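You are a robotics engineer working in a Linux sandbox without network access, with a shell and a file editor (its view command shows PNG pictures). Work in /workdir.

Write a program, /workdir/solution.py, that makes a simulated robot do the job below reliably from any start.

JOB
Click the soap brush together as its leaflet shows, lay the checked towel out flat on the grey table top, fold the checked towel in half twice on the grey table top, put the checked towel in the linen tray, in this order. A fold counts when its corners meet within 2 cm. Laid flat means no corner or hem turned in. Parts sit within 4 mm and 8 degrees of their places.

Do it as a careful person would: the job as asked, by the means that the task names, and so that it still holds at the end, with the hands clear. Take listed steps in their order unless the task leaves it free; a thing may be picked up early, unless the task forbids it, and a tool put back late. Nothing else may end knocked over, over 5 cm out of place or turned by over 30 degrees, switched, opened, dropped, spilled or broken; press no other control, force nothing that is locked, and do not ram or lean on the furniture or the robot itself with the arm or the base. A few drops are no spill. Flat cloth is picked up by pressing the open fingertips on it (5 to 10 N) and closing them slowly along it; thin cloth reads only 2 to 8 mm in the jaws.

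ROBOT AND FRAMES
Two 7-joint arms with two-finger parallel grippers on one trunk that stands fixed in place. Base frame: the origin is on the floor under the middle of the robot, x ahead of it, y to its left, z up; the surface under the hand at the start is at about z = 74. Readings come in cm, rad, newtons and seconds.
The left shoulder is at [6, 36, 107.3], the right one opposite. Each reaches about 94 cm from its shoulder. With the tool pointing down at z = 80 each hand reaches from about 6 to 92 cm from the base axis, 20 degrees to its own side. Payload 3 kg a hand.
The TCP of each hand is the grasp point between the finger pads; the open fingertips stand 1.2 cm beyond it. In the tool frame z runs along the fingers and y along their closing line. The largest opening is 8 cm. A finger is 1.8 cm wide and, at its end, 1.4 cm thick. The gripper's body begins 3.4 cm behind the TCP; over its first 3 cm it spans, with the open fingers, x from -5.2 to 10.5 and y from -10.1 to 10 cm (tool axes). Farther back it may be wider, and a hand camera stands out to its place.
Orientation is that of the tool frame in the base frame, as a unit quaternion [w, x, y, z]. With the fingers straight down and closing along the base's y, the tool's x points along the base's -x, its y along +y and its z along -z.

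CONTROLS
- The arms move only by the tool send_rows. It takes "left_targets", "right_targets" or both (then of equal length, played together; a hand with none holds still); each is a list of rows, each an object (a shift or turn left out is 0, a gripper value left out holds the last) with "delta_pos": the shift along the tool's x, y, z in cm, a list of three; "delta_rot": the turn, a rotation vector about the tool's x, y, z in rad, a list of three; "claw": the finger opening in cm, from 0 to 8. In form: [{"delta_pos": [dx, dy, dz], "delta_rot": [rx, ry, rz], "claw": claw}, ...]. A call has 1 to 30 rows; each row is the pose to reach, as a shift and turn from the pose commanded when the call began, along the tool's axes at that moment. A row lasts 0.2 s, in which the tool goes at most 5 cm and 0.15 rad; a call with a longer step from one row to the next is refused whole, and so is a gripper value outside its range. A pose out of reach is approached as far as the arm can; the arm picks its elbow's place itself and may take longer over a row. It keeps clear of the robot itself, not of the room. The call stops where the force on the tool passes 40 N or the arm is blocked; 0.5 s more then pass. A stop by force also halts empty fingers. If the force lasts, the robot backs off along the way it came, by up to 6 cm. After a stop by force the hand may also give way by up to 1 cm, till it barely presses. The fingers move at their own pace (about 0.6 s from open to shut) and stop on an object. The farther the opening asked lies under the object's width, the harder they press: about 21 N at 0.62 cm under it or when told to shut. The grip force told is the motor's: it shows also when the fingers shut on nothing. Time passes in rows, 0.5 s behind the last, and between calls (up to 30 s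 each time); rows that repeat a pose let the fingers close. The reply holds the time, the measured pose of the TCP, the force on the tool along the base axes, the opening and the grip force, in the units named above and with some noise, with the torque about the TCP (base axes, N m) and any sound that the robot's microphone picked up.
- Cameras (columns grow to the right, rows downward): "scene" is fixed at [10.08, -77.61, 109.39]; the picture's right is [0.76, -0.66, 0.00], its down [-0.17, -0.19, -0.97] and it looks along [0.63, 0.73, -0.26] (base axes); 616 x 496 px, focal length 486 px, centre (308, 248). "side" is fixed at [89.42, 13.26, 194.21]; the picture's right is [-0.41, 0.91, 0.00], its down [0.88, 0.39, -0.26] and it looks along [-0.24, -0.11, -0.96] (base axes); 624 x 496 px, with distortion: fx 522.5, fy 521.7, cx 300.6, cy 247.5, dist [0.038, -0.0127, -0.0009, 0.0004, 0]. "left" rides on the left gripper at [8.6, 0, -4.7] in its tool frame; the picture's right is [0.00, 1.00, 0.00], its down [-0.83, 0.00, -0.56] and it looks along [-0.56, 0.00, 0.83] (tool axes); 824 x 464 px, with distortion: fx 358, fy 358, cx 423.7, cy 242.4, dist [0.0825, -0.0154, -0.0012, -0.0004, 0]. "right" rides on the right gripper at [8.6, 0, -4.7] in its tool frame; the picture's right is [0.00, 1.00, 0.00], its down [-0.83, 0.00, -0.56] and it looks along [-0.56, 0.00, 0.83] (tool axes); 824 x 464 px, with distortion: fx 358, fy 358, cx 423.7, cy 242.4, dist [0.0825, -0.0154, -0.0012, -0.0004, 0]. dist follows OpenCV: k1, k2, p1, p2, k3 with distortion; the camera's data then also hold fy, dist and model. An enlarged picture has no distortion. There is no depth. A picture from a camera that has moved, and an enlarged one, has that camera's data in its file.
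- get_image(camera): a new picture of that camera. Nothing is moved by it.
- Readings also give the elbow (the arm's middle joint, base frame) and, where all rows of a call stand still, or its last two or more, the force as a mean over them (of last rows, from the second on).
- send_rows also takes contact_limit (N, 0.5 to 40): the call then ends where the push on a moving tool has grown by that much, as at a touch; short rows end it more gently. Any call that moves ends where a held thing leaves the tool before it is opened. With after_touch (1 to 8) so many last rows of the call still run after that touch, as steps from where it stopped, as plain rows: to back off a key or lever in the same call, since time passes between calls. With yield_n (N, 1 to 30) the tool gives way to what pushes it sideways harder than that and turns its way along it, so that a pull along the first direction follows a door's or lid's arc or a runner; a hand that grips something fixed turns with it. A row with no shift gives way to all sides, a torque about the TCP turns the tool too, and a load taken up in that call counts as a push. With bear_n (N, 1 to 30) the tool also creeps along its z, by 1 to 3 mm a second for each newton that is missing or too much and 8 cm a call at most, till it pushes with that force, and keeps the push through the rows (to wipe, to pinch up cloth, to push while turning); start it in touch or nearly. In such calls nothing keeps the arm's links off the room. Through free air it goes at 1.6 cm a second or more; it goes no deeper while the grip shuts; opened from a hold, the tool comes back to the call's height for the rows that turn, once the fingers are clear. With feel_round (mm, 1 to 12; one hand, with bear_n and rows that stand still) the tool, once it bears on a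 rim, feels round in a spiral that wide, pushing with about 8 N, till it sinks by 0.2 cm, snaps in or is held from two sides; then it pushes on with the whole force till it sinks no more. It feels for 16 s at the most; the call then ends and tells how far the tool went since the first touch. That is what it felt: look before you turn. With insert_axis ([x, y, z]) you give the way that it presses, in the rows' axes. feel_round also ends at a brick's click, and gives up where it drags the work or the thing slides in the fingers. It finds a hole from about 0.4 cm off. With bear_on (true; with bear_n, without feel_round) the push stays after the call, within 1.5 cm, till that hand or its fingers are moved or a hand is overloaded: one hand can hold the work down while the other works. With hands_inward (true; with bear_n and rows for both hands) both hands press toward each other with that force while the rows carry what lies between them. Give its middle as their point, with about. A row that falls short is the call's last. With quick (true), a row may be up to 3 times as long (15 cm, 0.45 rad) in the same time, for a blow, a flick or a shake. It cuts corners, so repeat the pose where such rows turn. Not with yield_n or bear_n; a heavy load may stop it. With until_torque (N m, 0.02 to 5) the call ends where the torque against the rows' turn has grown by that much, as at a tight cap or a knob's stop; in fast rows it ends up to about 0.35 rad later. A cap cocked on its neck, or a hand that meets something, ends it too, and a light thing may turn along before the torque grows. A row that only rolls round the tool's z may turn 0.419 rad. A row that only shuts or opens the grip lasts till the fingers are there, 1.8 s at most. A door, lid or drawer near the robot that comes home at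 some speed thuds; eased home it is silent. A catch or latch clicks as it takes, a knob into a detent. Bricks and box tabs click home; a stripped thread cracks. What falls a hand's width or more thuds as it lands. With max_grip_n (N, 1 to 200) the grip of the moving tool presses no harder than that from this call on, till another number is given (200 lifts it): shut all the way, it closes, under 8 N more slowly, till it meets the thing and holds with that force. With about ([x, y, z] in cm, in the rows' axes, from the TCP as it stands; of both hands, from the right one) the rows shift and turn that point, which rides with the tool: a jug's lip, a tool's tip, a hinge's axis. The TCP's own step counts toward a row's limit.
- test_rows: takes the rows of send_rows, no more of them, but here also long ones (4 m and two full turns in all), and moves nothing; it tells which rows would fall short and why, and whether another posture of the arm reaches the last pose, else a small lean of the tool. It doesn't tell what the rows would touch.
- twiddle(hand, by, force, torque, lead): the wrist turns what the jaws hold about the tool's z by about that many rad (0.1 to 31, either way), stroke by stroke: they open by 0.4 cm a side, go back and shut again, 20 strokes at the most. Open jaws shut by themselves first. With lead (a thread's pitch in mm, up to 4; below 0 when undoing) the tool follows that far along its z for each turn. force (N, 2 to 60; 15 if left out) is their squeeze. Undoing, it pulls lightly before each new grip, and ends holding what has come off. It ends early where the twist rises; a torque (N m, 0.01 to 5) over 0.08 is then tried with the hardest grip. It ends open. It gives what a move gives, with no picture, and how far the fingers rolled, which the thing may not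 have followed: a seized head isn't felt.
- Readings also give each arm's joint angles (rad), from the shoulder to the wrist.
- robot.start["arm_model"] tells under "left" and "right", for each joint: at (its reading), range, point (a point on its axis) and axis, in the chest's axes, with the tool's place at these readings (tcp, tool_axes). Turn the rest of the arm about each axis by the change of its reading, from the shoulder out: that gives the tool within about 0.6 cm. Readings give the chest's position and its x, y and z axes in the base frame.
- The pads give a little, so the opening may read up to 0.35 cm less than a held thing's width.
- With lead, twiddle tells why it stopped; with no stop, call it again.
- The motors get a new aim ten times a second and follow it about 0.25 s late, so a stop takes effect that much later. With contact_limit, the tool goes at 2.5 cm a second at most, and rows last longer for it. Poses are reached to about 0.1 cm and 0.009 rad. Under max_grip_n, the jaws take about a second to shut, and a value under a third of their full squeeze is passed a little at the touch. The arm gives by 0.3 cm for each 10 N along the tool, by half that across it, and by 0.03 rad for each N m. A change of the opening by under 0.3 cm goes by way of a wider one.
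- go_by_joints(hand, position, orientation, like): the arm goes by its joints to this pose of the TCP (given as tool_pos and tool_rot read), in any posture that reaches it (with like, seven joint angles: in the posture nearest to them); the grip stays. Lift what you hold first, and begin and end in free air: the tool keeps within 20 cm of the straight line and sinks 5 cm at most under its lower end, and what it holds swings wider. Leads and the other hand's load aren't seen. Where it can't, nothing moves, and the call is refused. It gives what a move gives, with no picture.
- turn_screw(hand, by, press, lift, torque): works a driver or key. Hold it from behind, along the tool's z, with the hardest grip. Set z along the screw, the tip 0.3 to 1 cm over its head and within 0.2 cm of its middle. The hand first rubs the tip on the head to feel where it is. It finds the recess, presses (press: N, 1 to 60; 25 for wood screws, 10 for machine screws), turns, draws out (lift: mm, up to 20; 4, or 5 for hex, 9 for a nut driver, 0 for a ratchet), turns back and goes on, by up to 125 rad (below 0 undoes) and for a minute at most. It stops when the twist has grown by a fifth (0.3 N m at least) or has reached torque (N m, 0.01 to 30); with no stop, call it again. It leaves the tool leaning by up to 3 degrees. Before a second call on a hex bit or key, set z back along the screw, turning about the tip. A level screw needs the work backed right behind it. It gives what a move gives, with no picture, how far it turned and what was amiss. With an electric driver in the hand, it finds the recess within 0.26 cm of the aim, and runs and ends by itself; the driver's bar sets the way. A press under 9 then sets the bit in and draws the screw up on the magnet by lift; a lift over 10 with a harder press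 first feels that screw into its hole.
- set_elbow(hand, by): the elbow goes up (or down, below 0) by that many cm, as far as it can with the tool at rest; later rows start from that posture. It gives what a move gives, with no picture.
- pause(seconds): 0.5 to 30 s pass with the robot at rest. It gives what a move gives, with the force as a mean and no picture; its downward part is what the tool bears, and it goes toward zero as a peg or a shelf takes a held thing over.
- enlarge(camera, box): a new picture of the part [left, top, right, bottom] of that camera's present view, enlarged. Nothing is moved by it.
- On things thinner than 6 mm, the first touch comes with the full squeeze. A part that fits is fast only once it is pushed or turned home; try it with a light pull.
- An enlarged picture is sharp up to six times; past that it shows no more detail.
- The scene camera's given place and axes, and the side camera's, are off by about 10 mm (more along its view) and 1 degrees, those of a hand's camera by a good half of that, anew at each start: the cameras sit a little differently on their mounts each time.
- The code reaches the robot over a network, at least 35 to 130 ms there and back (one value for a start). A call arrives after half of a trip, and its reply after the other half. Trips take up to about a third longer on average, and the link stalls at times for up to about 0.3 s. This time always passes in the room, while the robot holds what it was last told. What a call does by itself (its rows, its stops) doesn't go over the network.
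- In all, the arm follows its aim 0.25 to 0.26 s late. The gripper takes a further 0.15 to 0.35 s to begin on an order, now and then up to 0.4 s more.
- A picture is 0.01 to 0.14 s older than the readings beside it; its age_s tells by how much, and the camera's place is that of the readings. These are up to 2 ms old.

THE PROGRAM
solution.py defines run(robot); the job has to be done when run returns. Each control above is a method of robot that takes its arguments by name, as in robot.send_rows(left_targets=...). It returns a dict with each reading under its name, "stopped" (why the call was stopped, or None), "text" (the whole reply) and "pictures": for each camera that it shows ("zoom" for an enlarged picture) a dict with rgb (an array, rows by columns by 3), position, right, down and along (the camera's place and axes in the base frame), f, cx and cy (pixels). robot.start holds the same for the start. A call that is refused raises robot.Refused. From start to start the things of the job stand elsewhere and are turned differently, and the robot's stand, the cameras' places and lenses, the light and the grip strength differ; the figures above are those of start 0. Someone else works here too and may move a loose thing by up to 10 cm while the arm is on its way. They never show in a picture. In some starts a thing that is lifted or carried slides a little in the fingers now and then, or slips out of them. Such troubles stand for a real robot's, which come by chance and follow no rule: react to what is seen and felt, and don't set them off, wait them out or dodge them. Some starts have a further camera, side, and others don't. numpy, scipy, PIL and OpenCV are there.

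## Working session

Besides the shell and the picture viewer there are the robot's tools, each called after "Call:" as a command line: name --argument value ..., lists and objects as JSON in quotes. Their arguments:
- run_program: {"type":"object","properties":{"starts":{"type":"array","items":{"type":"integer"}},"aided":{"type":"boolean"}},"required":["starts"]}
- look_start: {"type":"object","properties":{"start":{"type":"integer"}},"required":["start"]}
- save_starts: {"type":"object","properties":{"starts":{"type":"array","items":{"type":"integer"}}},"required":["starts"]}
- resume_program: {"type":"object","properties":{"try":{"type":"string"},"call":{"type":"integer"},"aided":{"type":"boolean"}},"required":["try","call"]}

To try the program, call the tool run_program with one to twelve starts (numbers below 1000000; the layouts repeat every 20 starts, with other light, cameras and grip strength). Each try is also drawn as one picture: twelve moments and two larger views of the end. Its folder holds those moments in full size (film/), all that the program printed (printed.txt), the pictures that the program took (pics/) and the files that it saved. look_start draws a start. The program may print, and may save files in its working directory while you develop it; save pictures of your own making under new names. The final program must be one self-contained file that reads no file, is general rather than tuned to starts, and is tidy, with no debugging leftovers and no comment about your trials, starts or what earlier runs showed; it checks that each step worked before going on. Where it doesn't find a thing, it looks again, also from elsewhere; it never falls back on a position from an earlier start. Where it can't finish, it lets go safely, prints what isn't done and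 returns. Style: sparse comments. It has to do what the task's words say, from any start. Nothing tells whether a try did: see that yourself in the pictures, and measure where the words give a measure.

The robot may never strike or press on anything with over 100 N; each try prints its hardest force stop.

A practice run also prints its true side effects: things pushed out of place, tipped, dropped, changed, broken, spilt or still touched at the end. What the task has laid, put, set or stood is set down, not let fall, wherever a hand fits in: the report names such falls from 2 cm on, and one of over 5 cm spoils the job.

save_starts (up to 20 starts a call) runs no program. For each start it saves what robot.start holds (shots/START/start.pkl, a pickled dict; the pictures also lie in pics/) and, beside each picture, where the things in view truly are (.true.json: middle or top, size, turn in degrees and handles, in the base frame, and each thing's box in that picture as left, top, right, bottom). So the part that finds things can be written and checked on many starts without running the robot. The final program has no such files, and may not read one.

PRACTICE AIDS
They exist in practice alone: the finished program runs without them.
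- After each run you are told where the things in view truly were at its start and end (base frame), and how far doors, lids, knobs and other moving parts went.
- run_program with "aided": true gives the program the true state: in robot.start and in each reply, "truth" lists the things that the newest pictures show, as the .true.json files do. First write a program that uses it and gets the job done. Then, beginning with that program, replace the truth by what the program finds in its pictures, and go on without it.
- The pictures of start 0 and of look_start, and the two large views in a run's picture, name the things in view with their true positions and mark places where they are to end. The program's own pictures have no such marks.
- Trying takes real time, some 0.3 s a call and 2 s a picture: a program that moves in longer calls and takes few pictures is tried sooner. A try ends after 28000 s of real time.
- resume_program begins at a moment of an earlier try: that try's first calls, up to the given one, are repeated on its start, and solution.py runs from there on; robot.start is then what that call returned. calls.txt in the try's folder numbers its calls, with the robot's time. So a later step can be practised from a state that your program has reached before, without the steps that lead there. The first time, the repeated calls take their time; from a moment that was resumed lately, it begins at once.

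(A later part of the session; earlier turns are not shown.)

```bash
cd /workdir && cat src/a_base.py && cat dev.py loop.py full.py exp2.py exp3.py
```

```text
import contextlib
import functools
import itertools
import math

import cv2
import numpy as np
from scipy import interpolate, ndimage, optimize
from scipy.spatial.transform import Rotation

HANDS = ("left", "right")
OTHER = {"left": "right", "right": "left"}
SIDE = {"left": 1.0, "right": -1.0}
DOWN = np.diag([-1.0, 1.0, -1.0])
UP = np.array([0.0, 0.0, 1.0])
TABLE = 74.0
TIP = 1.2
ARM_LENGTH, ARM_FOLDED, WRIST_OFFSET, WRIST_BACK = 71.9, 21.4, 8.8, 20.7
WRIST_PLAY = 2.7
EASY_POSTURE = [0.0, 0.2, 0.0, 1.8, 0.0, 1.6, 0.0]
CAMERA, CAMERA_AXIS = np.array([8.6, 0.0, -4.7]), np.array([-0.563, 0.0, 0.826])


class Failed(Exception):
    """A step could not be done."""


class Lost(Exception):
    """A thing is not where it was seen, or not held as planned; the step can be tried again."""


class Missed(Lost):
    """The fingers shut on nothing."""


def unit(v):
    v = np.asarray(v, float)
    return v / np.maximum(np.linalg.norm(v, axis=-1, keepdims=True), 1e-9)


def dist(a, b):
    return float(np.linalg.norm(np.asarray(a, float) - np.asarray(b, float)))


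def at(xy, z):
    return np.array([xy[0], xy[1], z], float)


def heading(angle):
    return np.array([math.cos(angle), math.sin(angle)])


def bearing(v):
    return math.atan2(v[1], v[0])


def left_of(v):
    return np.array([-v[1], v[0]])


def frame(angle):
    """Columns: the direction at this bearing and the one to its left."""
    return np.column_stack([heading(angle), left_of(heading(angle))])


def lattice(xs, ys, zs):
    return np.array(list(itertools.product(xs, ys, zs)), float)


def circle(radius, z, count=48):
    return np.array([at(radius * heading(a), z) for a in np.arange(count) * 2 * math.pi / count])


def resampled(path, run, steps):
    return np.column_stack([np.interp(steps, run, c) for c in path.T])


def lengths_along(path):
    return np.concatenate([[0], np.cumsum(np.linalg.norm(np.diff(path, axis=0), axis=1))])


def wrap(angle, period=2 * math.pi):
    return (angle + period / 2) % period - period / 2


def turn(vector):
    return Rotation.from_rotvec(np.asarray(vector, float)).as_matrix()


def rotvec(matrix):
    return Rotation.from_matrix(matrix).as_rotvec()


def down(yaw=0.0, pitch=0.0):
    """Fingers down, turned by yaw; a positive pitch swings the tips ahead."""
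    return turn([0, 0, yaw]) @ turn([0, -pitch, 0]) @ DOWN


class Arms:
    """Moves both hands to poses given in the base frame."""

    def __init__(self, robot):
        self.robot = robot
        self.last = robot.start
        self.heard = ""
        chest = np.array(robot.start["chest position"], float)
        self.shoulder = {h: chest + robot.start["arm_model"][h]["point"][0] for h in HANDS}

    def pos(self, hand):
        return np.array(self.last[hand + "_tool_pos"], float)

    def rot(self, hand):
        w, x, y, z = self.last[hand + "_tool_rot"]
        return Rotation.from_quat([x, y, z, w]).as_matrix()

    def pose(self, hand):
        return self.pos(hand), self.rot(hand)

    def width(self, hand):
        return float(self.last[hand + "_gripper_width"])

    def squeeze(self, hand):
        return float(self.last[hand + "_grip_force"])

    def force(self, hand):
        return np.array(self.last.get(hand + "_mean force", self.last[hand + "_contact_force"]), float)

    def extent(self, hand, position, rotation):
        """The distance from the shoulder to the wrist at this pose."""
        arm = np.asarray(position, float) - WRIST_BACK * rotation[:, 2] - self.shoulder[hand]
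        along = arm @ rotation[:, 2]
        return math.hypot(along, math.sqrt(max(arm @ arm - along ** 2, 0)) - WRIST_OFFSET)

    def slack(self, hand, position, rotation):
        """How far the arm is from being stretched or folded at this pose."""
        extent = self.extent(hand, position, rotation)
        return min(ARM_LENGTH - extent, extent - ARM_FOLDED)

    def leaned(self, hand, position, rotation, spare=2.0):
        """The pose with the tool leaned outward or inward just enough to reach it."""
        axis = unit(np.cross(np.asarray(position, float) - self.shoulder[hand], UP))
        axis *= 1 if self.extent(hand, position, rotation) > ARM_LENGTH / 2 else -1
        for lean in np.arange(0, 1.1, 0.03):
            tilted = turn(lean * axis) @ rotation
            if self.slack(hand, position, tilted) > spare:
                break
        return np.asarray(position, float), tilted

    def wrist(self, hand, position, yaw):
        """How far the last joint is from the middle of its range when the tool is turned to this yaw."""
        return wrap(yaw - bearing(position[:2] - self.shoulder[hand][:2]) + SIDE[hand] * math.pi / 4)

    def way(self, hand, start, end):
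        """The poses from one to another, turning the way round that the wrist allows."""
        ends = []
        for position, rotation in (start, end):
            tilt = unit(np.cross(-UP, rotation[:, 2])) * math.acos(np.clip(-rotation[2, 2], -1, 1))
            yaw = bearing(-(turn(-tilt) @ rotation)[:, 0])
            ends.append(np.array([*position, *tilt, self.wrist(hand, position, yaw) - self.wrist(hand, position, 0)]))

        def pose(share):
            v = ends[0] + share * (ends[1] - ends[0])
            return v[:3], turn(v[3:6]) @ down(v[6])

        return pose

    def send(self, rows, **options):
        """Plays rows of (position, rotation, opening or None); returns why they stopped, if they did."""
        count = max(len(r) for r in rows.values())
        for first in range(0, count, 30):
            targets = {}
            for hand, poses in rows.items():
                p0, r0 = self.pose(hand) if first == 0 else poses[first - 1][:2]
                targets[hand + "_targets"] = out = []
                for p, r, claw in poses[first:first + 30]:
                    out.append({"delta_pos": (r0.T @ (p - p0)).tolist(), "delta_rot": rotvec(r0.T @ r).tolist()})
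                    if claw is not None:
                        out[-1]["claw"] = float(np.clip(claw, 0, 8))
            self.last = self.robot.send_rows(**targets, **options)
            self.heard += str(self.last.get("heard", ""))
            if self.last["stopped"]:
                return self.last["stopped"]
            if "bear_n" not in options and any(dist(r[:first + 30][-1][0], self.pos(h)) > 1.5 for h, r in rows.items()):
                return "the hand fell short of its aim"
        return None

    def move(self, *legs, speed=22.0, spin=0.7, claw=None, hold=0, **options):
        """Each leg maps hands to a position or to (position, rotation); the legs run one after another."""
        hands = [h for h in HANDS if any(h in leg for leg in legs)]
        now = {h: self.pose(h) for h in hands}
        rows = {h: [] for h in hands}
        for leg in legs:
            goal = dict(now)
            for h, g in leg.items():
                goal[h] = (np.asarray(g[0], float), g[1]) if isinstance(g, tuple) else (np.asarray(g, float), now[h][1])
            ways = {h: self.way(h, now[h], goal[h]) for h in hands}
            seconds = 0.01
            for way in ways.values():
                for (p0, r0), (p1, r1) in itertools.pairwise(map(way, np.linspace(0, 1, 7))):
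                    seconds = max(seconds, 6 * dist(p0, p1) / speed, 6 * np.linalg.norm(rotvec(r0.T @ r1)) / spin)
            steps = math.ceil(seconds / 0.2)
            for h in hands:
                rows[h] += [(*ways[h](k / steps), (claw or {}).get(h)) for k in range(1, steps + 1)]
            now = goal
        return self.send({h: r + [r[-1]] * hold for h, r in rows.items()}, **options)

    def go(self, hand, *stops, claw=None, **options):
        return self.move(*({hand: s} for s in stops), claw={hand: claw}, **options)

    def grip(self, hands, *openings, **options):
        return self.send({h: [(*self.pose(h), w) for w in openings] for h in hands}, **options)

    def unwind(self, hand, position, rotation):
        """Goes to a pose by the joints, if the arm fell short of it or is wound up at the shoulder."""
        joints = self.last[hand + "_joint angles"]
        if abs(joints[0]) > 1.3 or abs(joints[2]) > 0.7 or dist(self.pos(hand), position) > 3:
            with contextlib.suppress(self.robot.Refused):
                self.last = self.robot.go_by_joints(hand=hand, position=position.tolist(), like=EASY_POSTURE,
                                                    orientation=np.roll(Rotation.from_matrix(rotation).as_quat(), 1).tolist())

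    def wait(self, seconds):
        self.last = self.robot.pause(seconds=seconds)
import sys,glob,time,pickle,json
for _f in sorted(glob.glob('/workdir/src/*.py')):
    exec(compile(open(_f).read(),_f,'exec'))
np.set_printoptions(precision=2,suppress=True,linewidth=200)
T0=time.time()
def truth(r):
    return {t['name']:t for t in r.get('truth',[])}
def log(A,tag,hands=HANDS):
    r=A.last
    extra=[l for l in r['text'].split('\n') if not l.startswith(('left_','right_','chest','time','left joints','right joints'))]
    print(f"[{time.time()-T0:.0f}|{r['time']}] {tag}", *(f"{h[0]}:{r[h+'_tool_pos']} w{r[h+'_gripper_width']} g{r[h+'_grip_force']} F{A.force(h)}" for h in hands), [e[:150] for e in extra] or '')
def pj(c,p):
    d=np.array(p)-c['position']; z=d@c['along']
    return c['cx']+c['f']*(d@c['right'])/z, c['cy']+c['f']*(d@c['down'])/z, z
def zoom(robot,cam,p,half,c=None):
    c=c or robot.get_image(camera=cam)['pictures'][cam]
    u,v,z=pj(c,p); h=half*c['f']/z
    H,W=c['rgb'].shape[:2]
    return robot.enlarge(camera=cam,box=[int(max(0,u-h)),int(max(0,v-h)),int(min(W,u+h)),int(min(H,v+h))])
import builtins,os
_LOG=open('log.txt','a',buffering=1) if '/runs/' in os.getcwd() else sys.stdout
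def print(*a,**k): builtins.print(*a,file=_LOG,**k)
def tw(r):
    t=truth(r).get('checked towel')
    return t and (t['own_corners'],t['lies_open'])
def loadpic(f):
    d=json.load(open(f[:-4]+'.json')); d['rgb']=cv2.imread(f)[:,:,::-1].copy(); return d

CAM=np.array([8.6,0,-4.7]); ALONG=np.array([-0.563,0,0.826])
def viewpose(target,d,yaw,pitch,roll=0):
    R=turn([roll,0,0])@down(yaw,pitch)
    return (np.array(target)-d*(R@ALONG)-R@CAM,R)
_N=[0]
def snap(A,h,tag,box=None,mount=None):
    r=A.robot.get_image(camera=h) if box is None else A.robot.enlarge(camera=h,box=box)
    p=r['pictures'][h if box is None else 'zoom']; _N[0]+=1
    os.makedirs('d',exist_ok=True); n=f'd/{_N[0]:03d}_{tag}_{h}'
    cv2.imwrite(n+'.png',p['rgb'][:,:,::-1])
    d={k:(v.tolist() if hasattr(v,'tolist') else v) for k,v in p.items() if k!='rgb'}
    d['last']={k:v for k,v in A.last.items() if k.startswith(('left_','right_'))}; d['truth']=r.get('truth')
    json.dump(d,open(n+'.json','w'))
    TR.update(truth(r))
    return View(p,mount)
TR={}

class Spy:
    """wraps robot: logs every call, saves pictures with truth"""
    def __init__(s,robot): s.r=robot; s.start=robot.start; s.Refused=robot.Refused; s.last=robot.start; s.n=0; TR.update(truth(robot.start))
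    def __getattr__(s,name):
        f=getattr(s.r,name)
        def call(**k):
            import inspect
            s.n+=1; r=f(**k); TR.update(truth(r))
            who=[fr.function for fr in inspect.stack(0)[1:7] if fr.function not in('send','move','go','grip','carry','look','run','<module>','_run_code','_run_module_as_main','wrapped','g')][:2]
            if 'left_tool_pos' in r:
                s.last=r
                hs=[h for h in HANDS if h+'_targets' in k] or HANDS
                extra=[l[:110] for l in r['text'].split('\n') if not l.startswith(('left_','right_','chest','time','left joints','right joints'))]
                if r.get('stopped') and 'asked' not in r['stopped'] or 'reach' in r['text'] or 'joints' in SHOW: extra+=[str(np.round(r[h+'_joint angles'],1).tolist()).replace(' ','') for h in hs]
                extra=['touch' if 'as much as was asked' in e else e for e in extra]
                print(f"{s.n} [{time.time()-T0:.0f}|{r['time']}] {'<'.join(who)}", *(f"{h[0]}:{np.round(r[h+'_tool_pos'],1).tolist()} w{r[h+'_gripper_width']} g{r[h+'_grip_force']:.0f} F{np.round(r[h+'_contact_force']).astype(int).tolist()}".replace(', ',',') for h in hs), *extra)
            for cam,p in r.get('pictures',{}).items():
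                os.makedirs('d',exist_ok=True); n=f"d/{s.n:03d}_{('rep' if who[0]=='own' else who[-1]) if who else 'run'}_{k['camera']}"
                cv2.imwrite(n+'.png',p['rgb'][:,:,::-1])
                d={a:(v.tolist() if hasattr(v,'tolist') else v) for a,v in p.items() if a!='rgb'}
                d['last']={a:v for a,v in s.last.items() if a.startswith(('left_','right_'))}; d['truth']=r.get('truth')
                json.dump(d,open(n+'.json','w')); CUR[0]=n
                if tw(r) and 'towel' in SHOW and tw(r)!=CUR[1]: print('     truth',str(tw(r)).replace(', ',',')); CUR[1]=tw(r)
            return r
        return call
CUR=['d/000',None]; SHOW={'towel'}
def drawcloth(c):
    im=c.plan.rgb[:,:,::-1].copy(); im[~c.plan.seen]//=2
    for p in c.plan.pixel(c.outline[::4]): cv2.circle(im,tuple(np.int32(p).tolist()),0,(255,0,255),-1)
    for k in c.corners():
        a,b=(tuple(np.int32(c.plan.pixel(p)).tolist()) for p in (k.place,k.place+3*k.inward))
        cv2.line(im,a,b,(0,0,255),1); cv2.putText(im,f'{k.flaw:.1f}',a,0,0.5,(255,0,0),2)
    return im
def hook():
    ci=Cloth.__init__
    def wrapped(self,plan,*a,**k):
        ci(self,plan,*a,**k); im=drawcloth(self)
        if len(self.outline)>100:
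            h=Sheet(self.outline); print(f'     sheet mid {h.middle} L{h.lengths} W{h.widths} rag {h.ragged:.1f} blunt {h.blunt.round(1)} area {self.area:.0f}')
        if 'checked towel' in TR:
            for i,p in enumerate(TR['checked towel']['own_corners']):
                q=tuple(np.int32(plan.pixel(plan.view.slide(p,plan.z))).tolist()); cv2.circle(im,q,5,(0,255,255),1); cv2.putText(im,str(i),(q[0]-16,q[1]+14),0,0.5,(0,255,255),2)
        cv2.imwrite(CUR[0]+'_plan.jpg',im)
        np.savez_compressed(CUR[0]+'_plan.npz',rgb=plan.rgb,seen=plan.seen,origin=plan.origin,cell=plan.cell,z=plan.z,eye=plan.view.eye)
    Cloth.__init__=wrapped
def TrueSite():
    tb=TR['grey table top']['top']; t=TR['linen tray']; tray=(np.array(t.get('top',t.get('centre'))[:2]),math.radians(t['yaw']+90))
    t=TR['soap brush leaflet']; a=math.radians(t['yaw']+90)
    s=Site(tb[0]-30.75,tb[1]+48,tray,(np.array(t['centre'][:2])-9.9*heading(a),a))
    t=TR['ring rest']; s.rest=(np.array(t['centre'][:2]),math.radians(t['yaw']+90))
    for n,t in TR.items():
        if n in('brush dish','bristle head','soap chamber','push top'): s.posts[n]=(np.array(t['centre'][:2]),max(t['size'][:2])/2,t['foot_top_z'][1]-74)
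    return s
def xcal(A,E):
    V=[E.look(h) for h in HANDS]
    A.move({h:at(A.pos(h),108) for h in HANDS})
    for x,y,d,yaw,pitch,roll in [(78,12,60,0.3,0.3,0),(68,0,50,0.9,0.0,0.15),(64,0,50,-0.3,-0.45,0.55),(58,18,50,-0.6,-0.8,0.15),(52,26,56,0,-0.55,0),(70,22,62,0,-0.35,0)]:
        A.move({h:viewpose([x,SIDE[h]*y,74],d,-SIDE[h]*yaw,pitch,-SIDE[h]*roll) for h in HANDS},hold=1)
< truncated lines 326-351 >
...   return run
def clear_parts(A):
    """dev: shove everything that is in the towel's way to the left edge"""
    S=TrueSite(); lim=S.tray[0][1]+13+48
    for name,z,w in (('push top',1.5,6),('soap chamber',2.6,8),('bristle head',4.2,6),('brush dish',2.3,4)):
        p,r,top=S.posts[name]
        if p[1]-r>lim+3: continue
        c=lattice(S.front+np.arange(5,34),S.left-np.arange(r+0.5,14),(74,)); ok=S.gaps(c,(name,))>r+1.5
        to=c[np.argmax(c[:,1]-100*~ok-0.01*abs(c[:,0]-p[0]))][:2]; off=np.array([-3.7*(r>4),0])
        rot=A.leaned('left',at(max(p,to,key=lambda q:q[0])+off,74+z+8),down(-1.57))[1]
        A.go('left',(at(p+off,86),rot),at(p+off,74+z),claw=w); A.grip(['left'],0,max_grip_n=25)
        A.go('left',at(p+off,80+z),at(to+off,80+z),at(to+off,74+z)); A.grip(['left'],min(w,A.width('left')+1.5)); A.go('left',at(to+off,86))
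        TR[name]['centre'][:2]=to.tolist(); S.posts[name]=(to,r,top)
def own(R):
    R.get_image(camera='scene'); return np.array(TR['checked towel']['own_corners'])
def variant():
    n=int(open('/workdir/cache/n').read()); open('/workdir/cache/n','w').write(str(n+1)); print('VARIANT',n); return n
def spread():
    C=np.array(TR['checked towel']['own_corners'])[:,:2]
    return f"01 {C[1]-C[0]} 32 {C[2]-C[3]} 30 {C[0]-C[3]} 21 {C[1]-C[2]} max {max(dist(a,b) for a in C for b in C):.1f}"
def traced(obj,*names):
    for n in names:
        def g(*a,f=getattr(obj,n),n=n,**k):
            v=f(*a,**k); print('   ',n,'->',v); return v
        setattr(obj,n,g)
DEBUG={}
def loadview(f,mounts=None):
    d=loadpic(f); d={k:(np.array(v) if isinstance(v,list) and k!='truth' else v) for k,v in d.items()}
    L=d['last']; hand=min(HANDS,key=lambda h:dist(L[h+'_tool_pos'],d['position']))
    class FA(Arms):
        def __init__(s): s.last=L
    class FR:
        def get_image(s,camera): return {'pictures':{camera:d}}
    E=Eyes.__new__(Eyes); E.arms=FA(); E.robot=FR(); E.mounts=mounts or {h:np.zeros(6) for h in HANDS}
    v=E.look(hand); v.hand=hand; v.truth={t['name']:t for t in d['truth'] or []}; v.arms=E.arms; return v
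def surveyed(n):
    d=f"/workdir/runs/0{22 if n<10 else 23}_start{n}"; fs=sorted(glob.glob(d+'/d/*xcal*.png'))
    V=[loadview(f) for f in fs]; c=f'/workdir/cache/sv{n}.pkl'
    if not os.path.exists(c): pickle.dump(fit_mounts(V,[v.hand for v in V]),open(c,'wb'))
    M,P=pickle.load(open(c,'rb')); import lay; T=lay.layout(n); T.update(json.load(open('/workdir/cache/leaf.json')).get(str(n),{}))
    for v in V: v.remount(M[v.hand]); T.update(v.truth)
    return V,M,P,T
def DEBUG_PRINT(*a):
    print('   >',*(round(float(v),2) if isinstance(v,(float,np.floating)) else v for v in a))
    if a[0]=='hang' and time.time()-T0>DEBUG.get('limit',1e9): raise Failed('time is up')
def brush_truth(R):
    for c in('left','scene'): R.get_image(camera=c)
    d=np.array(TR['brush dish']['centre']); ok=True; out=[]
    for n,z in(('bristle head',76.95),('brush seal',77.9),('soap chamber',80.4),('push top',82.95)):
        e=np.array(TR[n]['centre'])-at(d,z); ok&=np.linalg.norm(e)<0.33 and min(TR[n]['tilt'],180-TR[n]['tilt'])<5; out.append(f"{e.round(2).tolist()}/{TR[n]['tilt']}")
    print('RES brush',ok,d,*out)
def begin(robot):
    import lay
    TR.update(lay.layout(NUM)); hook(); R=Spy(robot); A=Arms(R); E=Eyes(R,A); S,V=survey(A,E)
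    pickle.dump(E.mounts,open(f'/workdir/cache/m{NUM}.pkl','wb')); return R,A,E,S,V
def save_site(S):
    pickle.dump(dict(front=S.front,left=S.left,tray=S.tray,leaflet=S.leaflet,rest=S.rest,dish=S.posts.get(DISH)),open(f'/workdir/cache/site{NUM}.pkl','wb'))
def load_site():
    d=pickle.load(open(f'/workdir/cache/site{NUM}.pkl','rb')); S=Site(d['front'],d['left'],d['tray'],d['leaflet']); S.rest=d['rest']; S.posts={DISH:d['dish']}; return S
def DEBUG_STAGE(stage,h,T):
    t=TR.get('checked towel'); out=''
    if t:
        C=np.array(t['own_corners']); out=f"open {t['lies_open']}"; m=max(dist(a,b) for a in C for b in C)
        if t['lies_open']>0.85: out+=f" dg {57.4-dist(C[0,:2],C[2,:2]):.1f}/{57.4-dist(C[1,:2],C[3,:2]):.1f}"
        if m<7 or 0.24<t['lies_open']<0.33 and m<16: out+=f" SPREAD {m:.1f} x{(C[:,0]-C[:,0].mean()).round(1)} y{(C[:,1]-C[:,1].mean()).round(1)}"
        elif dist(C[0],C[1])+dist(C[2],C[3])<12: out+=f" PAIRS {'L01' if C[0,1]>C[2,1] else 'L23'} {(C[1]-C[0])[:2].round(1)} {(C[2]-C[3])[:2].round(1)}"
    neat=f"mid{(h.middle-T.room).round(0)} L{h.lengths.round(1)} W{h.widths.round(1)} r{h.ragged:.1f} b{h.blunt.max():.1f} a{h.area/47/33:.3f}" if h.ragged<3.5 and h.blunt.max()<4.5 else ''
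    print(f"STAGE {stage} @{CUR[0][2:].split('_')[0]} {neat} {out}")
    if t and 'SPREAD' in out: T.eyes.look('right',C.mean(0)+lattice((-6,6),(-6,6),(0,)))
    if time.time()-T0>DEBUG.get('limit',1e9)+150*(stage in(0,1)): raise Failed('time is up')
    if stage==2 and T.floor(h.middle): print('RES TRAY',((h.corners-T.site.tray[0])@frame(T.site.tray[1])).round(1).tolist())
    return -1 if stage==2 and T.floor(h.middle) and DEBUG.get('loop') else stage
import random
random.seed(NUM)
DEBUG['coin']=lambda: True
def _fold():
    v=random.choice(DEBUG.get('folds',[(-0.7,5,3.5,0.6)])); DEBUG_PRINT('fold',*v); return v
DEBUG['fold']=_fold
DEBUG['pic']=lambda:None; DEBUG['watch']=lambda p:None
def watching(T):
    A=T.arms; P=[0]
    def watch(p): P[0]=at(p,74); A.go('left',A.leaned('left',np.array([T.site.front-3,p[1]+32,84]),down(-1.57,0.72)),claw=8)
    DEBUG['watch']=watch; DEBUG['pic']=lambda:T.eyes.look('left',P[0]+lattice((-5,7),(-3,3),(-4,4)))
def _jut():
    v=random.choice(DEBUG.get('juts',[2.7])); DEBUG_PRINT('JUT',v); return v
DEBUG['jut']=_jut

def _off():
    v=random.choice(DEBUG.get('offs',[0])); DEBUG_PRINT('OFF',v); return v
def _slack(before,n=[0]):
    n[0]=0 if before==2 else n[0]+(before<0); return 0.7*(n[0]>9)
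DEBUG.update(off=_off,grip=15,juts=[1.8],slack=_slack)
DEBUG.update(depth=1.9,juts=[1.6],offs=[-1.4],pic=lambda *h:None)
def filming(R,A):
    DEBUG['pic']=lambda *hs: sidepic(R,np.mean([A.pos(h) for h in hs],0)-[0,0,12*(len(hs)-1)],9+24*(len(hs)-1))
exec(open('/workdir/dev.py').read())
@guarded
def run(robot):
    SHOW.clear(); R,A,E,S,V=begin(robot); B=Brush(A,E,S); T=Towel(A,E,S); DEBUG.update(limit=1150,loop=True,depth=1.9,slack=lambda b:0)
    DEBUG['pic']=lambda *hs: len(hs)==2 and A.pos('left')[2]>100 and sidepic(R,np.mean([A.pos(h) for h in hs],0)-[0,0,12],33)
    B.assemble(V,T.spot(0,LONG/2)); save_site(S); print('RES calls',R.n); SHOW.add('towel')
    T.sight_tray(); T.choose_room(); print('RES room',T.room.round())
    T.stow(); print('RES DONE')
exec(open('/workdir/dev.py').read())
@guarded
def run(robot):
    SHOW.clear(); R,A,E,S,V=begin(robot); B=Brush(A,E,S); T=Towel(A,E,S)
    B.assemble(V,T.spot(0,LONG/2)); save_site(S); print('RES calls',R.n); SHOW.add('towel')
    T.sight_tray(); T.choose_room(); print('RES room',T.room.round())
    T.stow(); print('RES DONE')
def look(T,tag,where=None):
    c=T.find(T.room if where is None else where); h=Sheet(c.outline); DEBUG_STAGE(tag,h,T); return c,h
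def layers(axis=np.array([1.,0])):
    C=np.array(TR['checked towel']['own_corners']); m=C[:,:2].mean(0)
    print('   > along',((C[:,:2]-m)@axis).round(1),'across',((C[:,:2]-m)@left_of(axis)).round(1),'z',C[:,2]-74,'max',round(max(dist(a,b) for a in C for b in C),1))
def tow(R,T,pack,nip,lead,high,L=17,parts=3):
    A=T.arms; hand='right'; middle,angle=T.site.tray
    C=pack.corners[np.argmax(pack.corners@[1,-1])]; d=unit(C-pack.middle); along,depth,op=nip
    p0=C-depth*d; t0=bearing(d); t1=angle-math.atan2(16.5,23.5); p1=middle+(14.3-depth)*heading(t1)
    q0,q1=p0-L*d,p1-L*heading(t1); ctrl=np.array([q0,q0+4*d,q1-lead*heading(t1),q1])
    T.pinch({hand:T.stance(hand,p0,t0+math.pi,along,op,-1.2)},clear=3)
    legs=[]
    for k in np.linspace(0,1,25)**1.3:
        q=np.array([(1-k)**3,3*k*(1-k)**2,3*k*k*(1-k),k**3])@ctrl; t=unit(np.array([(1-k)**2,2*k*(1-k),k*k])@np.diff(ctrl,axis=0)); p=q+L*t
        z=np.interp(((p-middle)@frame(angle))[1],[15,24],[high,1.5])
        legs.append({hand:T.holding(hand,p,z,bearing(-t),('tray',))})
    print('   >',[l[hand][0].round().tolist() for l in legs[::3]])
    for part in np.array_split(np.arange(len(legs)),parts):
        T.carry(*(legs[i] for i in part),speed=10); sidepic(R,A.pos(hand)+[-8,8,-3],22)
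    T.carry({hand:T.holding(hand,p+t,1.6,bearing(-t),('tray',))},speed=8); T.release([hand],3)
    look(T,'t',middle); layers()
def scoopwatch(R,T,strip):
    A=T.arms; strip=T.jut(strip); crease=strip.edge(1); brink=np.array([T.site.front-MARGIN,crease[1]]); hand='left'; print('   > on table',crease[0]-brink[0])
    A.go('right',A.leaned('right',np.array([brink[0]-9,brink[1]-21,79]),down(1.15,0.95)),claw=8)
    pic=lambda: T.eyes.look('right',at(brink,74)+lattice((-4,4),(-2,2),(-4,4)))
    for i,(a,z,t) in enumerate(SCOOP):
        T.carry({hand:T.slanted(hand,brink+[a,0],z,t,8)},claw={hand:8},speed=22 if i<3 else 6)
        if i in(3,4,5,6,8): pic()
    A.send({hand:[(*T.slanted(hand,brink+[a,0],z,t,w),w) for w in np.linspace(7.5,0,13)]},max_grip_n=16); A.move(T.rise([hand],2)); pic(); print('   > w',A.width(hand))
def turnover(R,T,sheet,inset=1.3,wipe=3.0,tilt=0.55,jut=1.9):
    A=T.arms; ends=dict(zip(HANDS,sheet.corners[[0,3]])); mid=sheet.corners[[0,3]].mean(0); half=min(LONG,sheet.lengths[0]+3)/2
    S,shifts={},{}
    for h in HANDS:
        S[h]=T.stance(h,ends[h]+4.3*sheet.ahead-3.8*SIDE[h]*sheet.left,bearing(sheet.ahead),False,3.0)
        shifts[h]=np.array([T.site.front-MARGIN-jut,mid[1]+SIDE[h]*half])-ends[h]
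    T.touch(S,4); T.slide({h:[(k*shifts[h],3) for k in np.linspace(0.1,1,10)] for h in HANDS},4)
    c,s=look(T,'j')
    T.take_jutting({h:p[1]-SIDE[h]*inset for h,p in zip(HANDS,s.corners[[0,3]])},(0.07,1))
    span=T.span()-0.6; brink=T.site.front-T.room[0]
    T.carry(T.both(brink+1,span,8,tilt=0.4),T.both(brink+6,span,25),T.both(brink+2,span,38),T.both(brink-6,span,38),hold=2)
    sidepic(R,at(T.spot(brink-6,0),95),30)
    T.carry(*(T.both(a,span,z,tilt=t) for a,z,t in ((brink-6,22,0),(-10,12,0),(4,5,0.3),(10,3.5,tilt),(14,1.2,tilt))),speed=16)
    sidepic(R,A.pos('right'),12)
    T.release(HANDS,2.0)
    if wipe: A.move({h:A.pos(h)+[wipe,0,0] for h in HANDS},speed=6)
    return look(T,'f')
def diag():
    C=np.array(TR['checked towel']['own_corners']); D=lambda a,b:round(dist(C[a,:2],C[b,:2]),1); print('   > diag',D(0,2),D(1,3),'sides',D(0,1),D(1,2),D(2,3),D(3,0),'z',C[:,2]-74)
def iron(R,T,sheet,k,light=2.5,hard=12,depth=4.2,op=0.5):
    A=T.arms; hand=HANDS[k//2]; other=OTHER[hand]; inward=unit(-SIDE[hand]*sheet.left+sheet.ahead*(1 if k in(0,3) else -1)); c=sheet.corners[k]
    S={hand:T.stance(hand,c+depth*inward,bearing(inward),False,op),other:T.stance(other,c+31*inward,bearing(inward),False,6)}
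    T.touch(S,light); A.grip([hand],None,None,bear_n=light,bear_on=True)
    T.slide({other:[(s*inward,6) for s in np.linspace(0.5,depth+2.5,12)]},hard); log(A,'   > drawn')
    c,h=look(T,'i'); diag(); return h
def stress(R,T,sheet,kind,n,grip=15):
    A=T.arms
    for i in range(n):
        C=np.array(TR['checked towel']['own_corners'])[[1,3],:2]; S={}; out={}
        for p in C:
            k=np.linalg.norm(sheet.corners-p,axis=1).argmin(); hand=HANDS[k//2]; u,v=-SIDE[hand]*sheet.left,sheet.ahead*(1 if k in(0,3) else -1); c=sheet.corners[k]+np.random.normal(0,0.25,2); out[hand]=-unit(u+v)
            if i%2: u,v=v,u
            S[hand]=T.stance(hand,c+4.5*u+1.5*v,bearing(v),False,3.8) if kind=='H' else T.stance(hand,c+1.7*(u+v),bearing(u+v),False,4.5)
        S={h:s for h,s in S.items() if s}
        T.touch(S,6); A.grip(S,None,0,0,bear_n=6,max_grip_n=grip); w=[A.width(h) for h in S]
        home={h:A.pos(h) for h in S}
        A.move({h:A.leaned(h,home[h]+at(-4*out[h],12),A.rot(h),0.8) for h in S},hold=2,max_grip_n=grip); print('   > w',w,[(A.width(h),A.last[h+'_grip_force']) for h in S])
        A.move({h:A.leaned(h,home[h]+at(0.5*out[h],1),S[h][1],0.3) for h in S}); A.grip(S,4); c,sheet=look(T,kind); diag()
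    return sheet
def across(R,T,strip,twist=0.0,tilt1=0.4,pitch=0.0,opening=4.0,low=1.5,path=((-8,7),(7,6),(19,4)),slack=0.8,pics=True):
    A=T.arms; self=T
    def shots(tag):
        if pics: sidepic(R,(A.pos('left')+A.pos('right'))/2-[0,0,min(10,A.pos('left')[2]-76)],17); T.eyes.look('left')
        else: own(R)
        layers()
    def pair(middle,height,share,back=0.0):
        poses,swing={},-share*math.pi/2
        for hand,tilt,yaw in (("left",TILT+(tilt1-TILT)*share,-math.pi/2-twist*swing),("right",0.3,math.pi)):
            rotation=turn([0,back,0])@turn(swing*UP)@turn([0,-SIDE[hand]*tilt,0])@down(yaw)
            place=middle-SIDE[hand]*span/2*heading(swing)
            poses[hand]=at(place,TABLE+height)-TIP*rotation[:,2],rotation
        return poses
    taken=self.take_middle(strip)
    span,brink=self.span()-slack,np.array([self.site.brink,max(taken[1],-3)])
    self.carry(pair(taken+[1,0],7,0),pair(taken+[2,0],27,0),speed=13)
    self.carry(*(pair(taken+k*(brink-[8,0]-taken),27,k) for k in (0.25,0.5,0.75,1)),hold=3); shots('hang')
    self.carry(*(pair(brink+[run,0],height,1,pitch*(run>0)) for run,height in (*path,(25.5,low))),speed=13); shots('laid')
    self.release(HANDS,opening)
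    self.arms.move(*({h:self.arms.pos(h)+[0,out*SIDE[h],up] for h in HANDS} for out,up in ((3,0.5),(8,12))),speed=12)
    return look(T,'b')
def redraw(R,T,strip,variants):
    A=T.arms
    def pair(middle,height,share,slant=TILT):
        poses,swing={},-share*math.pi/2
        for hand,tilt,yaw in (("left",slant,-math.pi/2),("right",0.3,math.pi)):
            point=at(middle-SIDE[hand]*span/2*heading(swing),TABLE+height)
            rotation=turn(swing*UP)@turn([0,-SIDE[hand]*tilt,0])@down(yaw)
            rotation=A.leaned(hand,point+TIP*UP,rotation,1.5)[1]
            poses[hand]=point-TIP*rotation[:,2],rotation
        return poses
    C=np.array(TR['checked towel']['own_corners']); left=[0,1] if C[0,1]>C[2,1] else [3,2]; right=[3-k for k in left]
    o=int(C[1,2]+C[2,2]>C[0,2]+C[3,2]); order=[left[o],left[1-o],right[1-o],right[o]]
    taken=T.take_middle(strip); full=T.span(); span=full-0.5; brink=np.array([T.site.brink,max(taken[1],-3)])
    T.carry(pair(taken+[1,0],7,0),pair(taken,26,0),speed=13)
    T.carry(*(pair(taken+k*(brink-[7,0]-taken),26,k) for k in (0.25,0.5,0.75,1)),hold=3)
    for i,(slack,tilt,high,speed) in enumerate(variants):
        span=full-slack
        if i: T.carry(pair(brink+[10,0],28,1),pair(brink+[-7,0],28,1),hold=3)
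        T.carry(pair(brink+[-7,0],high+1,1),speed=15)
        T.carry(pair(brink+[7,0],high,1,tilt),pair(brink+[25-0.4*high,0],high,1,tilt),speed=speed)
        C=own(R)[order]; m=C.mean(0)
        print('   > V',slack,tilt,high,speed,'x',(C-m)[:,0].round(1),'y',(C-m)[:,1].round(1),round(max(dist(a,b) for a in C for b in C),1))
    T.carry(pair(brink+[25,0],1.5,1,0.4),speed=13); T.release(HANDS)
    A.move(*({h:A.pos(h)+[0,out*SIDE[h],up] for h in HANDS} for out,up in ((3,0.5),(8,12))),speed=12)
```

```bash
cd /workdir && sed -n 262,292p src/g_towel.py; cat src/e_cloth.py src/c_site.py; grep -n "def guarded" -A22 dev.py; grep -n "def prime" -A8 dev.py; grep -n "def sidepic" -A6 dev.py; cat solution.py; cat ed.py
```

```text
    def stretch(self, most):
        """Draws the hands apart until the cloth between them is taut; returns their distance."""
        arms = self.arms
        step = unit(arms.pos("left") - arms.pos("right")) * (most - self.span()) / 2
        self.carry({h: arms.leaned(h, arms.pos(h) + SIDE[h] * step, arms.rot(h), 0.5) for h in HANDS}, contact_limit=2.0)
        DEBUG_PRINT("span", self.span())
        return self.span()

    def both(self, ahead, span, height, veer=0.0, tilt=0.0):
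        """Poses for both hands abreast."""
        return {h: self.holding(h, self.spot(*(frame(veer) @ [0, SIDE[h] * span / 2] + [ahead, 0])), height,
                                self.angle + veer - SIDE[h] * math.pi / 2, tilt=tilt) for h in HANDS}

    def lift_apart(self, span, most):
        """Lifts the towel between both hands and draws it taut."""
        self.carry(self.rise([h for h in HANDS if self.arms.pos(h)[2] < TABLE + 14], 8), self.both(-8, span, 30), self.both(-13, span, 38))
        return self.stretch(most) - 0.8

    def open_diagonal(self, span):
        """With opposite corners in hand, draws the other two out on the table and takes the upper flap's long hem."""
        brink = self.site.brink - self.room[0]
        self.carry(*(self.both(brink + run, span, height) for run, height in ((-4, 31), (-2, 26), (6, 22), (26, 8))), speed=13)
        beside = {h: self.arms.pos(h) + 5 * unit(self.arms.pos(OTHER[h]) - self.arms.pos(h)) + [0.6, 0, -1.4] for h in HANDS}
        turns = [weave(Plan(self.eyes.look(h), place, (1.6, 3), place[2], 0.04)) for h, place in beside.items()]
        DEBUG_PRINT("weave", *np.degrees(turns).round())
        hand = "left" if sum(turns) > 0 else "right"
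        self.carry(self.both(brink + 27, span - 4, 3))
        self.release([hand])
        place, ease = self.spot(brink + 5, 10 * SIDE[hand]), {**self.both(brink + 23, span - 8, 6), **self.rise([hand], 12)}
        self.take_flat({hand: self.draw_out(hand, place, lambda c: 2 * dist(c.place, place) + 6 * c.flaw, [ease])})


LONG, SHORT = 47.0, 33.0
DIAGONAL = math.atan2(SHORT, LONG)
# Flat, folded once and folded twice: the range of lengths and of widths, the least area and the bluntest corner.
SHAPES = (((45.9, 48.5), (32.2, 34.2), 0.984 * LONG * SHORT, 0.75),
          ((45.0, 48.8), (15.5, 17.5), 0.48 * LONG * SHORT, 1.15),
          ((22.0, 24.9), (15.5, 18.0), 0.24 * LONG * SHORT, 1.2))
EMPTY, ONE_PLY, ANY_PLIES, TWO_PLIES = 0.07, 0.225, (0.11, 1.7), (0.17, 0.7)
JUT, TILT, SQUEEZE = 1.6, 0.66, 16
# The lower fingertip's way under jutting cloth: its place from the table's edge, its height, and the way the hand
# tilts. It tilts sideways first, since the wrist would else come to its stop.
SCOOP = ((-7, 8, 1.2), (-6, 1, 0.5), (-3, -2.6, 0), (-0.6, -3.0, 0), (-0.7, -0.4, 0), (-0.2, 0.6, 0), (0.5, 1.3, 0))
SHARP = SHAPES[0][3]
ROUNDS = 120


class Corner:
    """A convex point of the towel's outline."""

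    def __init__(self, place, inward, flaw):
        self.place, self.inward, self.flaw = place, inward, flaw


def cloth_layers(rgb, seen, cell):
    """The masks of the green stripes in a picture and of the whole checked cloth."""
    light, green, warm = tones(rgb)
    if not seen.any():
        return seen, seen
    plain = seen & (np.abs(warm - np.median(warm[seen & (np.abs(warm) < 0.45)])) < 0.15)
    green = green - np.percentile(green[plain], 20)
    warm = warm - np.median(warm[plain])
    stripes = opened(seen & (green > 0.045) & (warm < 0.2) & (warm > -0.15 - 1.5 * green), 1)
    away = clearance(stripes) * cell
    table = plain & (away > 3.0)
    for _ in range(3):
        lift = light - spread_over(light, table, 3 / cell)
        table &= lift > -0.06
    even = np.hypot(*np.gradient(blur(light, 1.2))) < 0.016
    table = ndimage.binary_propagation(table & even, mask=even)
    white = plain & (away < 3.0) & (lift > 0.1) & ~table
    white &= light - spread_over(light, white & closed(stripes, 1.5 / cell), 2 / cell) > -1.2 * lift
    white = opened(white, 1)
    white &= ndimage.binary_propagation(stripes, mask=white | (away < 0.35))
    pieces = blobs(closed(stripes | white, 1.5 / cell))
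    if not pieces:
        return stripes, np.zeros_like(seen)
    return stripes, ndimage.binary_fill_holes(max(pieces, key=lambda m: (m & stripes).sum()))


def weave(plan):
    """Positive where the stripes in a plan run less than half a right angle to the left of straight ahead."""
    dx, dy = np.gradient(tones(plan.rgb, 2.0)[1])
    slope = (dx + 1j * dy)[plan.seen]
    return -np.angle(-(slope ** 4 / (np.abs(slope) ** 2 + 1e-12)).sum()) / 4


class Cloth:
    """The towel as it shows in a plan of the table."""

    def __init__(self, plan):
        self.plan = plan
        self.stripes, self.mask = cloth_layers(plan.rgb, plan.seen, plan.cell)
        self.area = self.mask.sum() * plan.cell ** 2
        self.outline = np.zeros((0, 2))
        if self.area > 20:
            contours, _ = cv2.findContours(self.mask.astype(np.uint8), cv2.RETR_EXTERNAL, cv2.CHAIN_APPROX_NONE)
            ring = ndimage.gaussian_filter1d(plan.place(max(contours, key=len)[:, 0]), 1.5, axis=0, mode="wrap")
            run = lengths_along(ring)
            self.outline = resampled(ring, run, np.arange(0, run[-1], 0.1))
            self.middle = plan.xy[self.mask].mean(0)

    def corners(self):
        """The outline's points; the flaw tells how far each is from a square corner with straight sides."""
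        ring = self.outline
        if len(ring) < 150:
            return []
        sides = {n: [np.arctan2(*(np.roll(ring, s * n, 0) - ring).T[::-1]) for s in (1, -1)] for n in (12, 25, 45)}
        angle = {n: (a - b) % (2 * math.pi) for n, (a, b) in sides.items()}
        hidden = self.plan.sample(clearance(~np.pad(self.plan.seen[1:-1, 1:-1], 1)), ring) * self.plan.cell < 1.0
        found = []
        for i in np.flatnonzero((angle[25] == ndimage.minimum_filter1d(angle[25], 35, mode="wrap"))
                                & (angle[25] < 2.5) & ~hidden):
            bent = sum(abs(wrap(sides[12][k][i] - sides[45][k][i])) for k in (0, 1))
            found.append(Corner(ring[i], heading(sides[45][1][i] + angle[45][i] / 2),
                                abs(angle[25][i] - 1.65) + 0.7 * bent))
        return found


class Sheet:
    """The quadrilateral that fits an outline: corners near left, far left, far right, near right."""

    def __init__(self, outline):
        self.outline = outline
        box = cv2.boxPoints(cv2.minAreaRect(outline.astype(np.float32))).astype(float)
        along = unit(max(box[1] - box[0], box[2] - box[1], key=np.linalg.norm))
        axes = frame(wrap(bearing(along) - math.pi / 2, math.pi))
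        box = np.array([box[np.argmax(box @ axes @ signs)] for signs in ((-1, 1), (1, 1), (1, -1), (-1, -1))])
        self.corners = np.array([self.corner(outline, box[i], box[i - 1], box[i - 3]) for i in range(4)])
        a, b, c, d = self.corners
        self.middle = self.corners.mean(0)
        self.left = unit(a + b - c - d)
        self.ahead = -left_of(self.left)
        self.lengths, self.widths = np.array([dist(a, d), dist(b, c)]), np.array([dist(a, b), dist(d, c)])
        self.area = cv2.contourArea(outline.astype(np.float32))
        ring = self.corners.astype(np.float32)
        self.ragged = max(abs(cv2.pointPolygonTest(ring, tuple(map(float, p)), True)) for p in outline[::3])
        self.blunt = np.array([np.linalg.norm(outline - p, axis=1).min() for p in self.corners])

    def edge(self, way, left=0.0):
        """The point of the far (1) or near (-1) long side that lies so far to the left of the middle."""
        along, across = ((self.outline - self.middle) @ np.column_stack([self.left, self.ahead])).T
        ends = self.corners[[1, 2] if way > 0 else [0, 3]].mean(0) - self.middle
        reach = np.median(across[np.argsort(np.abs(along - left) + LONG * (way * across < 0))[:30]])
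        return self.middle + (left + ends @ self.left) * self.left + reach * self.ahead

    def fits(self, lengths, widths, area, blunt, slack):
        """Whether it is a neat oblong of such a size."""
        sizes = [(v, lengths) for v in self.lengths] + [(v, widths) for v in self.widths]
        return (all(low - slack < v < high + slack for v, (low, high) in sizes)
                and self.area > area - 20 * slack and self.ragged < 1.5 + slack and self.blunt.max() < blunt + slack)

    @staticmethod
    def corner(outline, place, *neighbours):
        """Where the two edges that run into a corner of the bounding box meet."""
        axes = np.array([unit(n - place) for n in neighbours])
        local = (outline - place) @ axes.T
        inset = np.zeros(2)
        for k in (0, 1):
            edge = local[(local[:, 1 - k] > 2.5) & (local[:, 1 - k] < 8) & (local[:, k] < 2.5), k]
            inset[k] = np.median(edge) if len(edge) else 0.0
        return place + inset @ axes


TRAY_HALF, TRAY_RIM, TRAY_FLOOR = np.array([15.25, 11.25]), 2.8, 0.6
MARGIN = 1.3
REST_HALF, REST_HEIGHT = np.array([3.7, 2.2]), 0.7
LEAFLET_HALF, LEAFLET_HEIGHT, LEAFLET_LEAN = 21.0, 26.5, math.radians(30)
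HAND_BODY = np.vstack([lattice((-3.2, 0, 3.2), np.linspace(-10.1, 10.1, 7), (-3.4, -10)),
                       lattice((-5.2,), (-4, 0, 4), (-4, -9)),
                       lattice((7, 10.5), (-1.6, 1.6), (-3.4, -8)),
                       lattice((-5, 5), (-5, 5), (-15, -22))])


def box_gap(excess):
    """The distance from a box, given how far a point lies beyond each pair of its faces."""
    return np.linalg.norm(np.maximum(excess, 0), axis=-1) + np.minimum(excess.max(-1), 0)


class Site:
    """The table and what stands on it. Boxes are (middle, bearing), posts are (middle, radius, height)."""

    def __init__(self, front, left, tray, leaflet):
        self.front, self.left, self.tray, self.leaflet = front, left, tray, leaflet
        self.brink = front - MARGIN
        self.rest = None
        self.posts = {}

    def on_table(self, xy):
        return (xy[..., 0] > self.front - 0.6) & (xy[..., 1] < self.left + 0.6)

    def gaps(self, points, but=()):
        """Each point's distance from the nearest thing on the table."""
        xy, height = points[..., :2], points[..., 2:] - TABLE
        excess = [np.concatenate([np.linalg.norm(xy - place, axis=-1, keepdims=True) - radius, height - top], -1)
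                  for name, (place, radius, top) in self.posts.items() if name not in but]
        for name, box, half, top in (("tray", self.tray, TRAY_HALF, TRAY_RIM), ("rest", self.rest, REST_HALF, REST_HEIGHT)):
            if box and name not in but:
                excess.append(np.concatenate([np.abs((xy - box[0]) @ frame(box[1])) - half, height - top], -1))
        local = (xy - self.leaflet[0]) @ frame(self.leaflet[1])
        face = height * math.sin(LEAFLET_LEAN) - local[..., :1] * math.cos(LEAFLET_LEAN)
        excess.append(np.concatenate([face, np.abs(local[..., 1:]) - LEAFLET_HALF, height - LEAFLET_HEIGHT], -1))
        return np.min([box_gap(e) for e in excess], axis=0)

    def room_for(self, position, rotation, opening, but=()):
        """The hand's distance from the things on the table, and that of its body from the table."""
        fingers = np.vstack([lattice((-0.9, 0.9), (-opening / 2 - 1.4, 0, opening / 2 + 1.4), (TIP,)),
                             lattice((-1, 1), (-opening / 2 - 2.8, opening / 2 + 2.8), (-2,))])
        body = HAND_BODY @ rotation.T + position
        return min(self.gaps(np.vstack([body, fingers @ rotation.T + position]), but).min(), body[:, 2].min() - TABLE)

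    def screen(self, view):
        """Hides the leaflet and the posts in a view."""
        for place, radius, top in self.posts.values():
            view.hide(at(place, TABLE) + np.vstack([circle(radius + 0.6, 0), circle(min(radius, 2.7) + 0.6, top)]))
        back = LEAFLET_HEIGHT * math.tan(LEAFLET_LEAN)
        view.hide(np.array([at(self.leaflet[0] + frame(self.leaflet[1]) @ [x, side * (LEAFLET_HALF + 0.7)], TABLE + z)
                            for x, z in ((-0.5, 0), (20, 0), (back - 0.5, LEAFLET_HEIGHT + 0.7)) for side in (-1, 1)]))
        return view
124:def guarded(f):
125-    def run(robot):
126-        global T0; T0=time.time()
127-        try: f(robot)
128-        except Exception: print(traceback.format_exc()[-900:])
129-    return run
130-def clear_parts(A):
131-    """dev: shove everything that is in the towel's way to the left edge"""
132-    S=TrueSite(); lim=S.tray[0][1]+13+48
133-    for name,z,w in (('push top',1.5,6),('soap chamber',2.6,8),('bristle head',4.2,6),('brush dish',2.3,4)):
134-        p,r,top=S.posts[name]
135-        if p[1]-r>lim+3: continue
136-        c=lattice(S.front+np.arange(5,34),S.left-np.arange(r+0.5,14),(74,)); ok=S.gaps(c,(name,))>r+1.5
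137-        to=c[np.argmax(c[:,1]-100*~ok-0.01*abs(c[:,0]-p[0]))][:2]; off=np.array([-3.7*(r>4),0])
138-        rot=A.leaned('left',at(max(p,to,key=lambda q:q[0])+off,74+z+8),down(-1.57))[1]
139-        A.go('left',(at(p+off,86),rot),at(p+off,74+z),claw=w); A.grip(['left'],0,max_grip_n=25)
140-        A.go('left',at(p+off,80+z),at(to+off,80+z),at(to+off,74+z)); A.grip(['left'],min(w,A.width('left')+1.5)); A.go('left',at(to+off,86))
141-        TR[name]['centre'][:2]=to.tolist(); S.posts[name]=(to,r,top)
142-def own(R):
143-    R.get_image(camera='scene'); return np.array(TR['checked towel']['own_corners'])
144-def variant():
145-    n=int(open('/workdir/cache/n').read()); open('/workdir/cache/n','w').write(str(n+1)); print('VARIANT',n); return n
146-def spread():
112:def prime(robot,cal=True):
113-    """works both from a start and from a resumed moment"""
114-    import lay
115-    TR.update(lay.layout(NUM)); TR.update(json.load(open('/workdir/cache/leaf.json')).get(str(NUM%20),{}))
116-    hook(); R=Spy(robot)
117-    if 'arm_model' not in robot.start or 'left' not in robot.start.get('pictures',{}) or 'right' not in robot.start.get('pictures',{}):
118-        st=dict(R.pause(seconds=0.5)); st['arm_model']=pickle.load(open(f'/workdir/shots/{NUM%20}/start.pkl','rb'))['arm_model']
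119-        st['pictures']={h:R.get_image(camera=h)['pictures'][h] for h in HANDS}; R.start=st
120-    A=Arms(R); E=Eyes(R,A); f=f'/workdir/cache/m{NUM}.pkl'
106:def sidepic(robot,p,half=28):
107-    return zoom(robot,'scene',p,half,robot.r.get_image(camera='scene')['pictures']['scene'])
108-
109-import re,traceback
110-sys.path.insert(0,'/workdir')
111-NUM=int((re.findall(r'start(\d+)',os.getcwd()) or [0])[-1])
112-def prime(robot,cal=True):
for _g in('dev','exp2','exp3'): exec(open(f'/workdir/{_g}.py').read())
@guarded
def run(robot):
    R,A,E=prime(robot); T=Towel(A,E,load_site()); SHOW.add('joints')
    c,h=look(T,'s',T.spot(-8,0)); redraw(R,T,h,[(0.8,1.1,8.5,13),(0.8,0.4,5,13),(0,1.1,8.5,13),(0,0.4,2.5,13),(0,0.9,14,13),(0,0.66,4.5,24),(-0.5,0.66,4.5,13)]); look(T,'b')
import re
class F:
    def __init__(s,n): s.p='/workdir/src/'+n+'.py'; s.s=open(s.p).read()
    def __enter__(s): return s
    def __exit__(s,t,*a):
        if t is None: open(s.p,'w').write(s.s)
    def r(s,a,b,n=1):
        assert a in s.s,a; s.s=s.s.replace(a,b,n)
    def m(s,name,new,ind='    '):
        m=re.search(r'^'+ind+'def '+name+r'\(.*?\n(?=\n+ {0,%d}\S|\Z)'%len(ind),s.s,re.S|re.M); assert m,name
        s.s=s.s[:m.start()]+new.lstrip('\n')+s.s[m.end()+(0 if new else 1):]
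```

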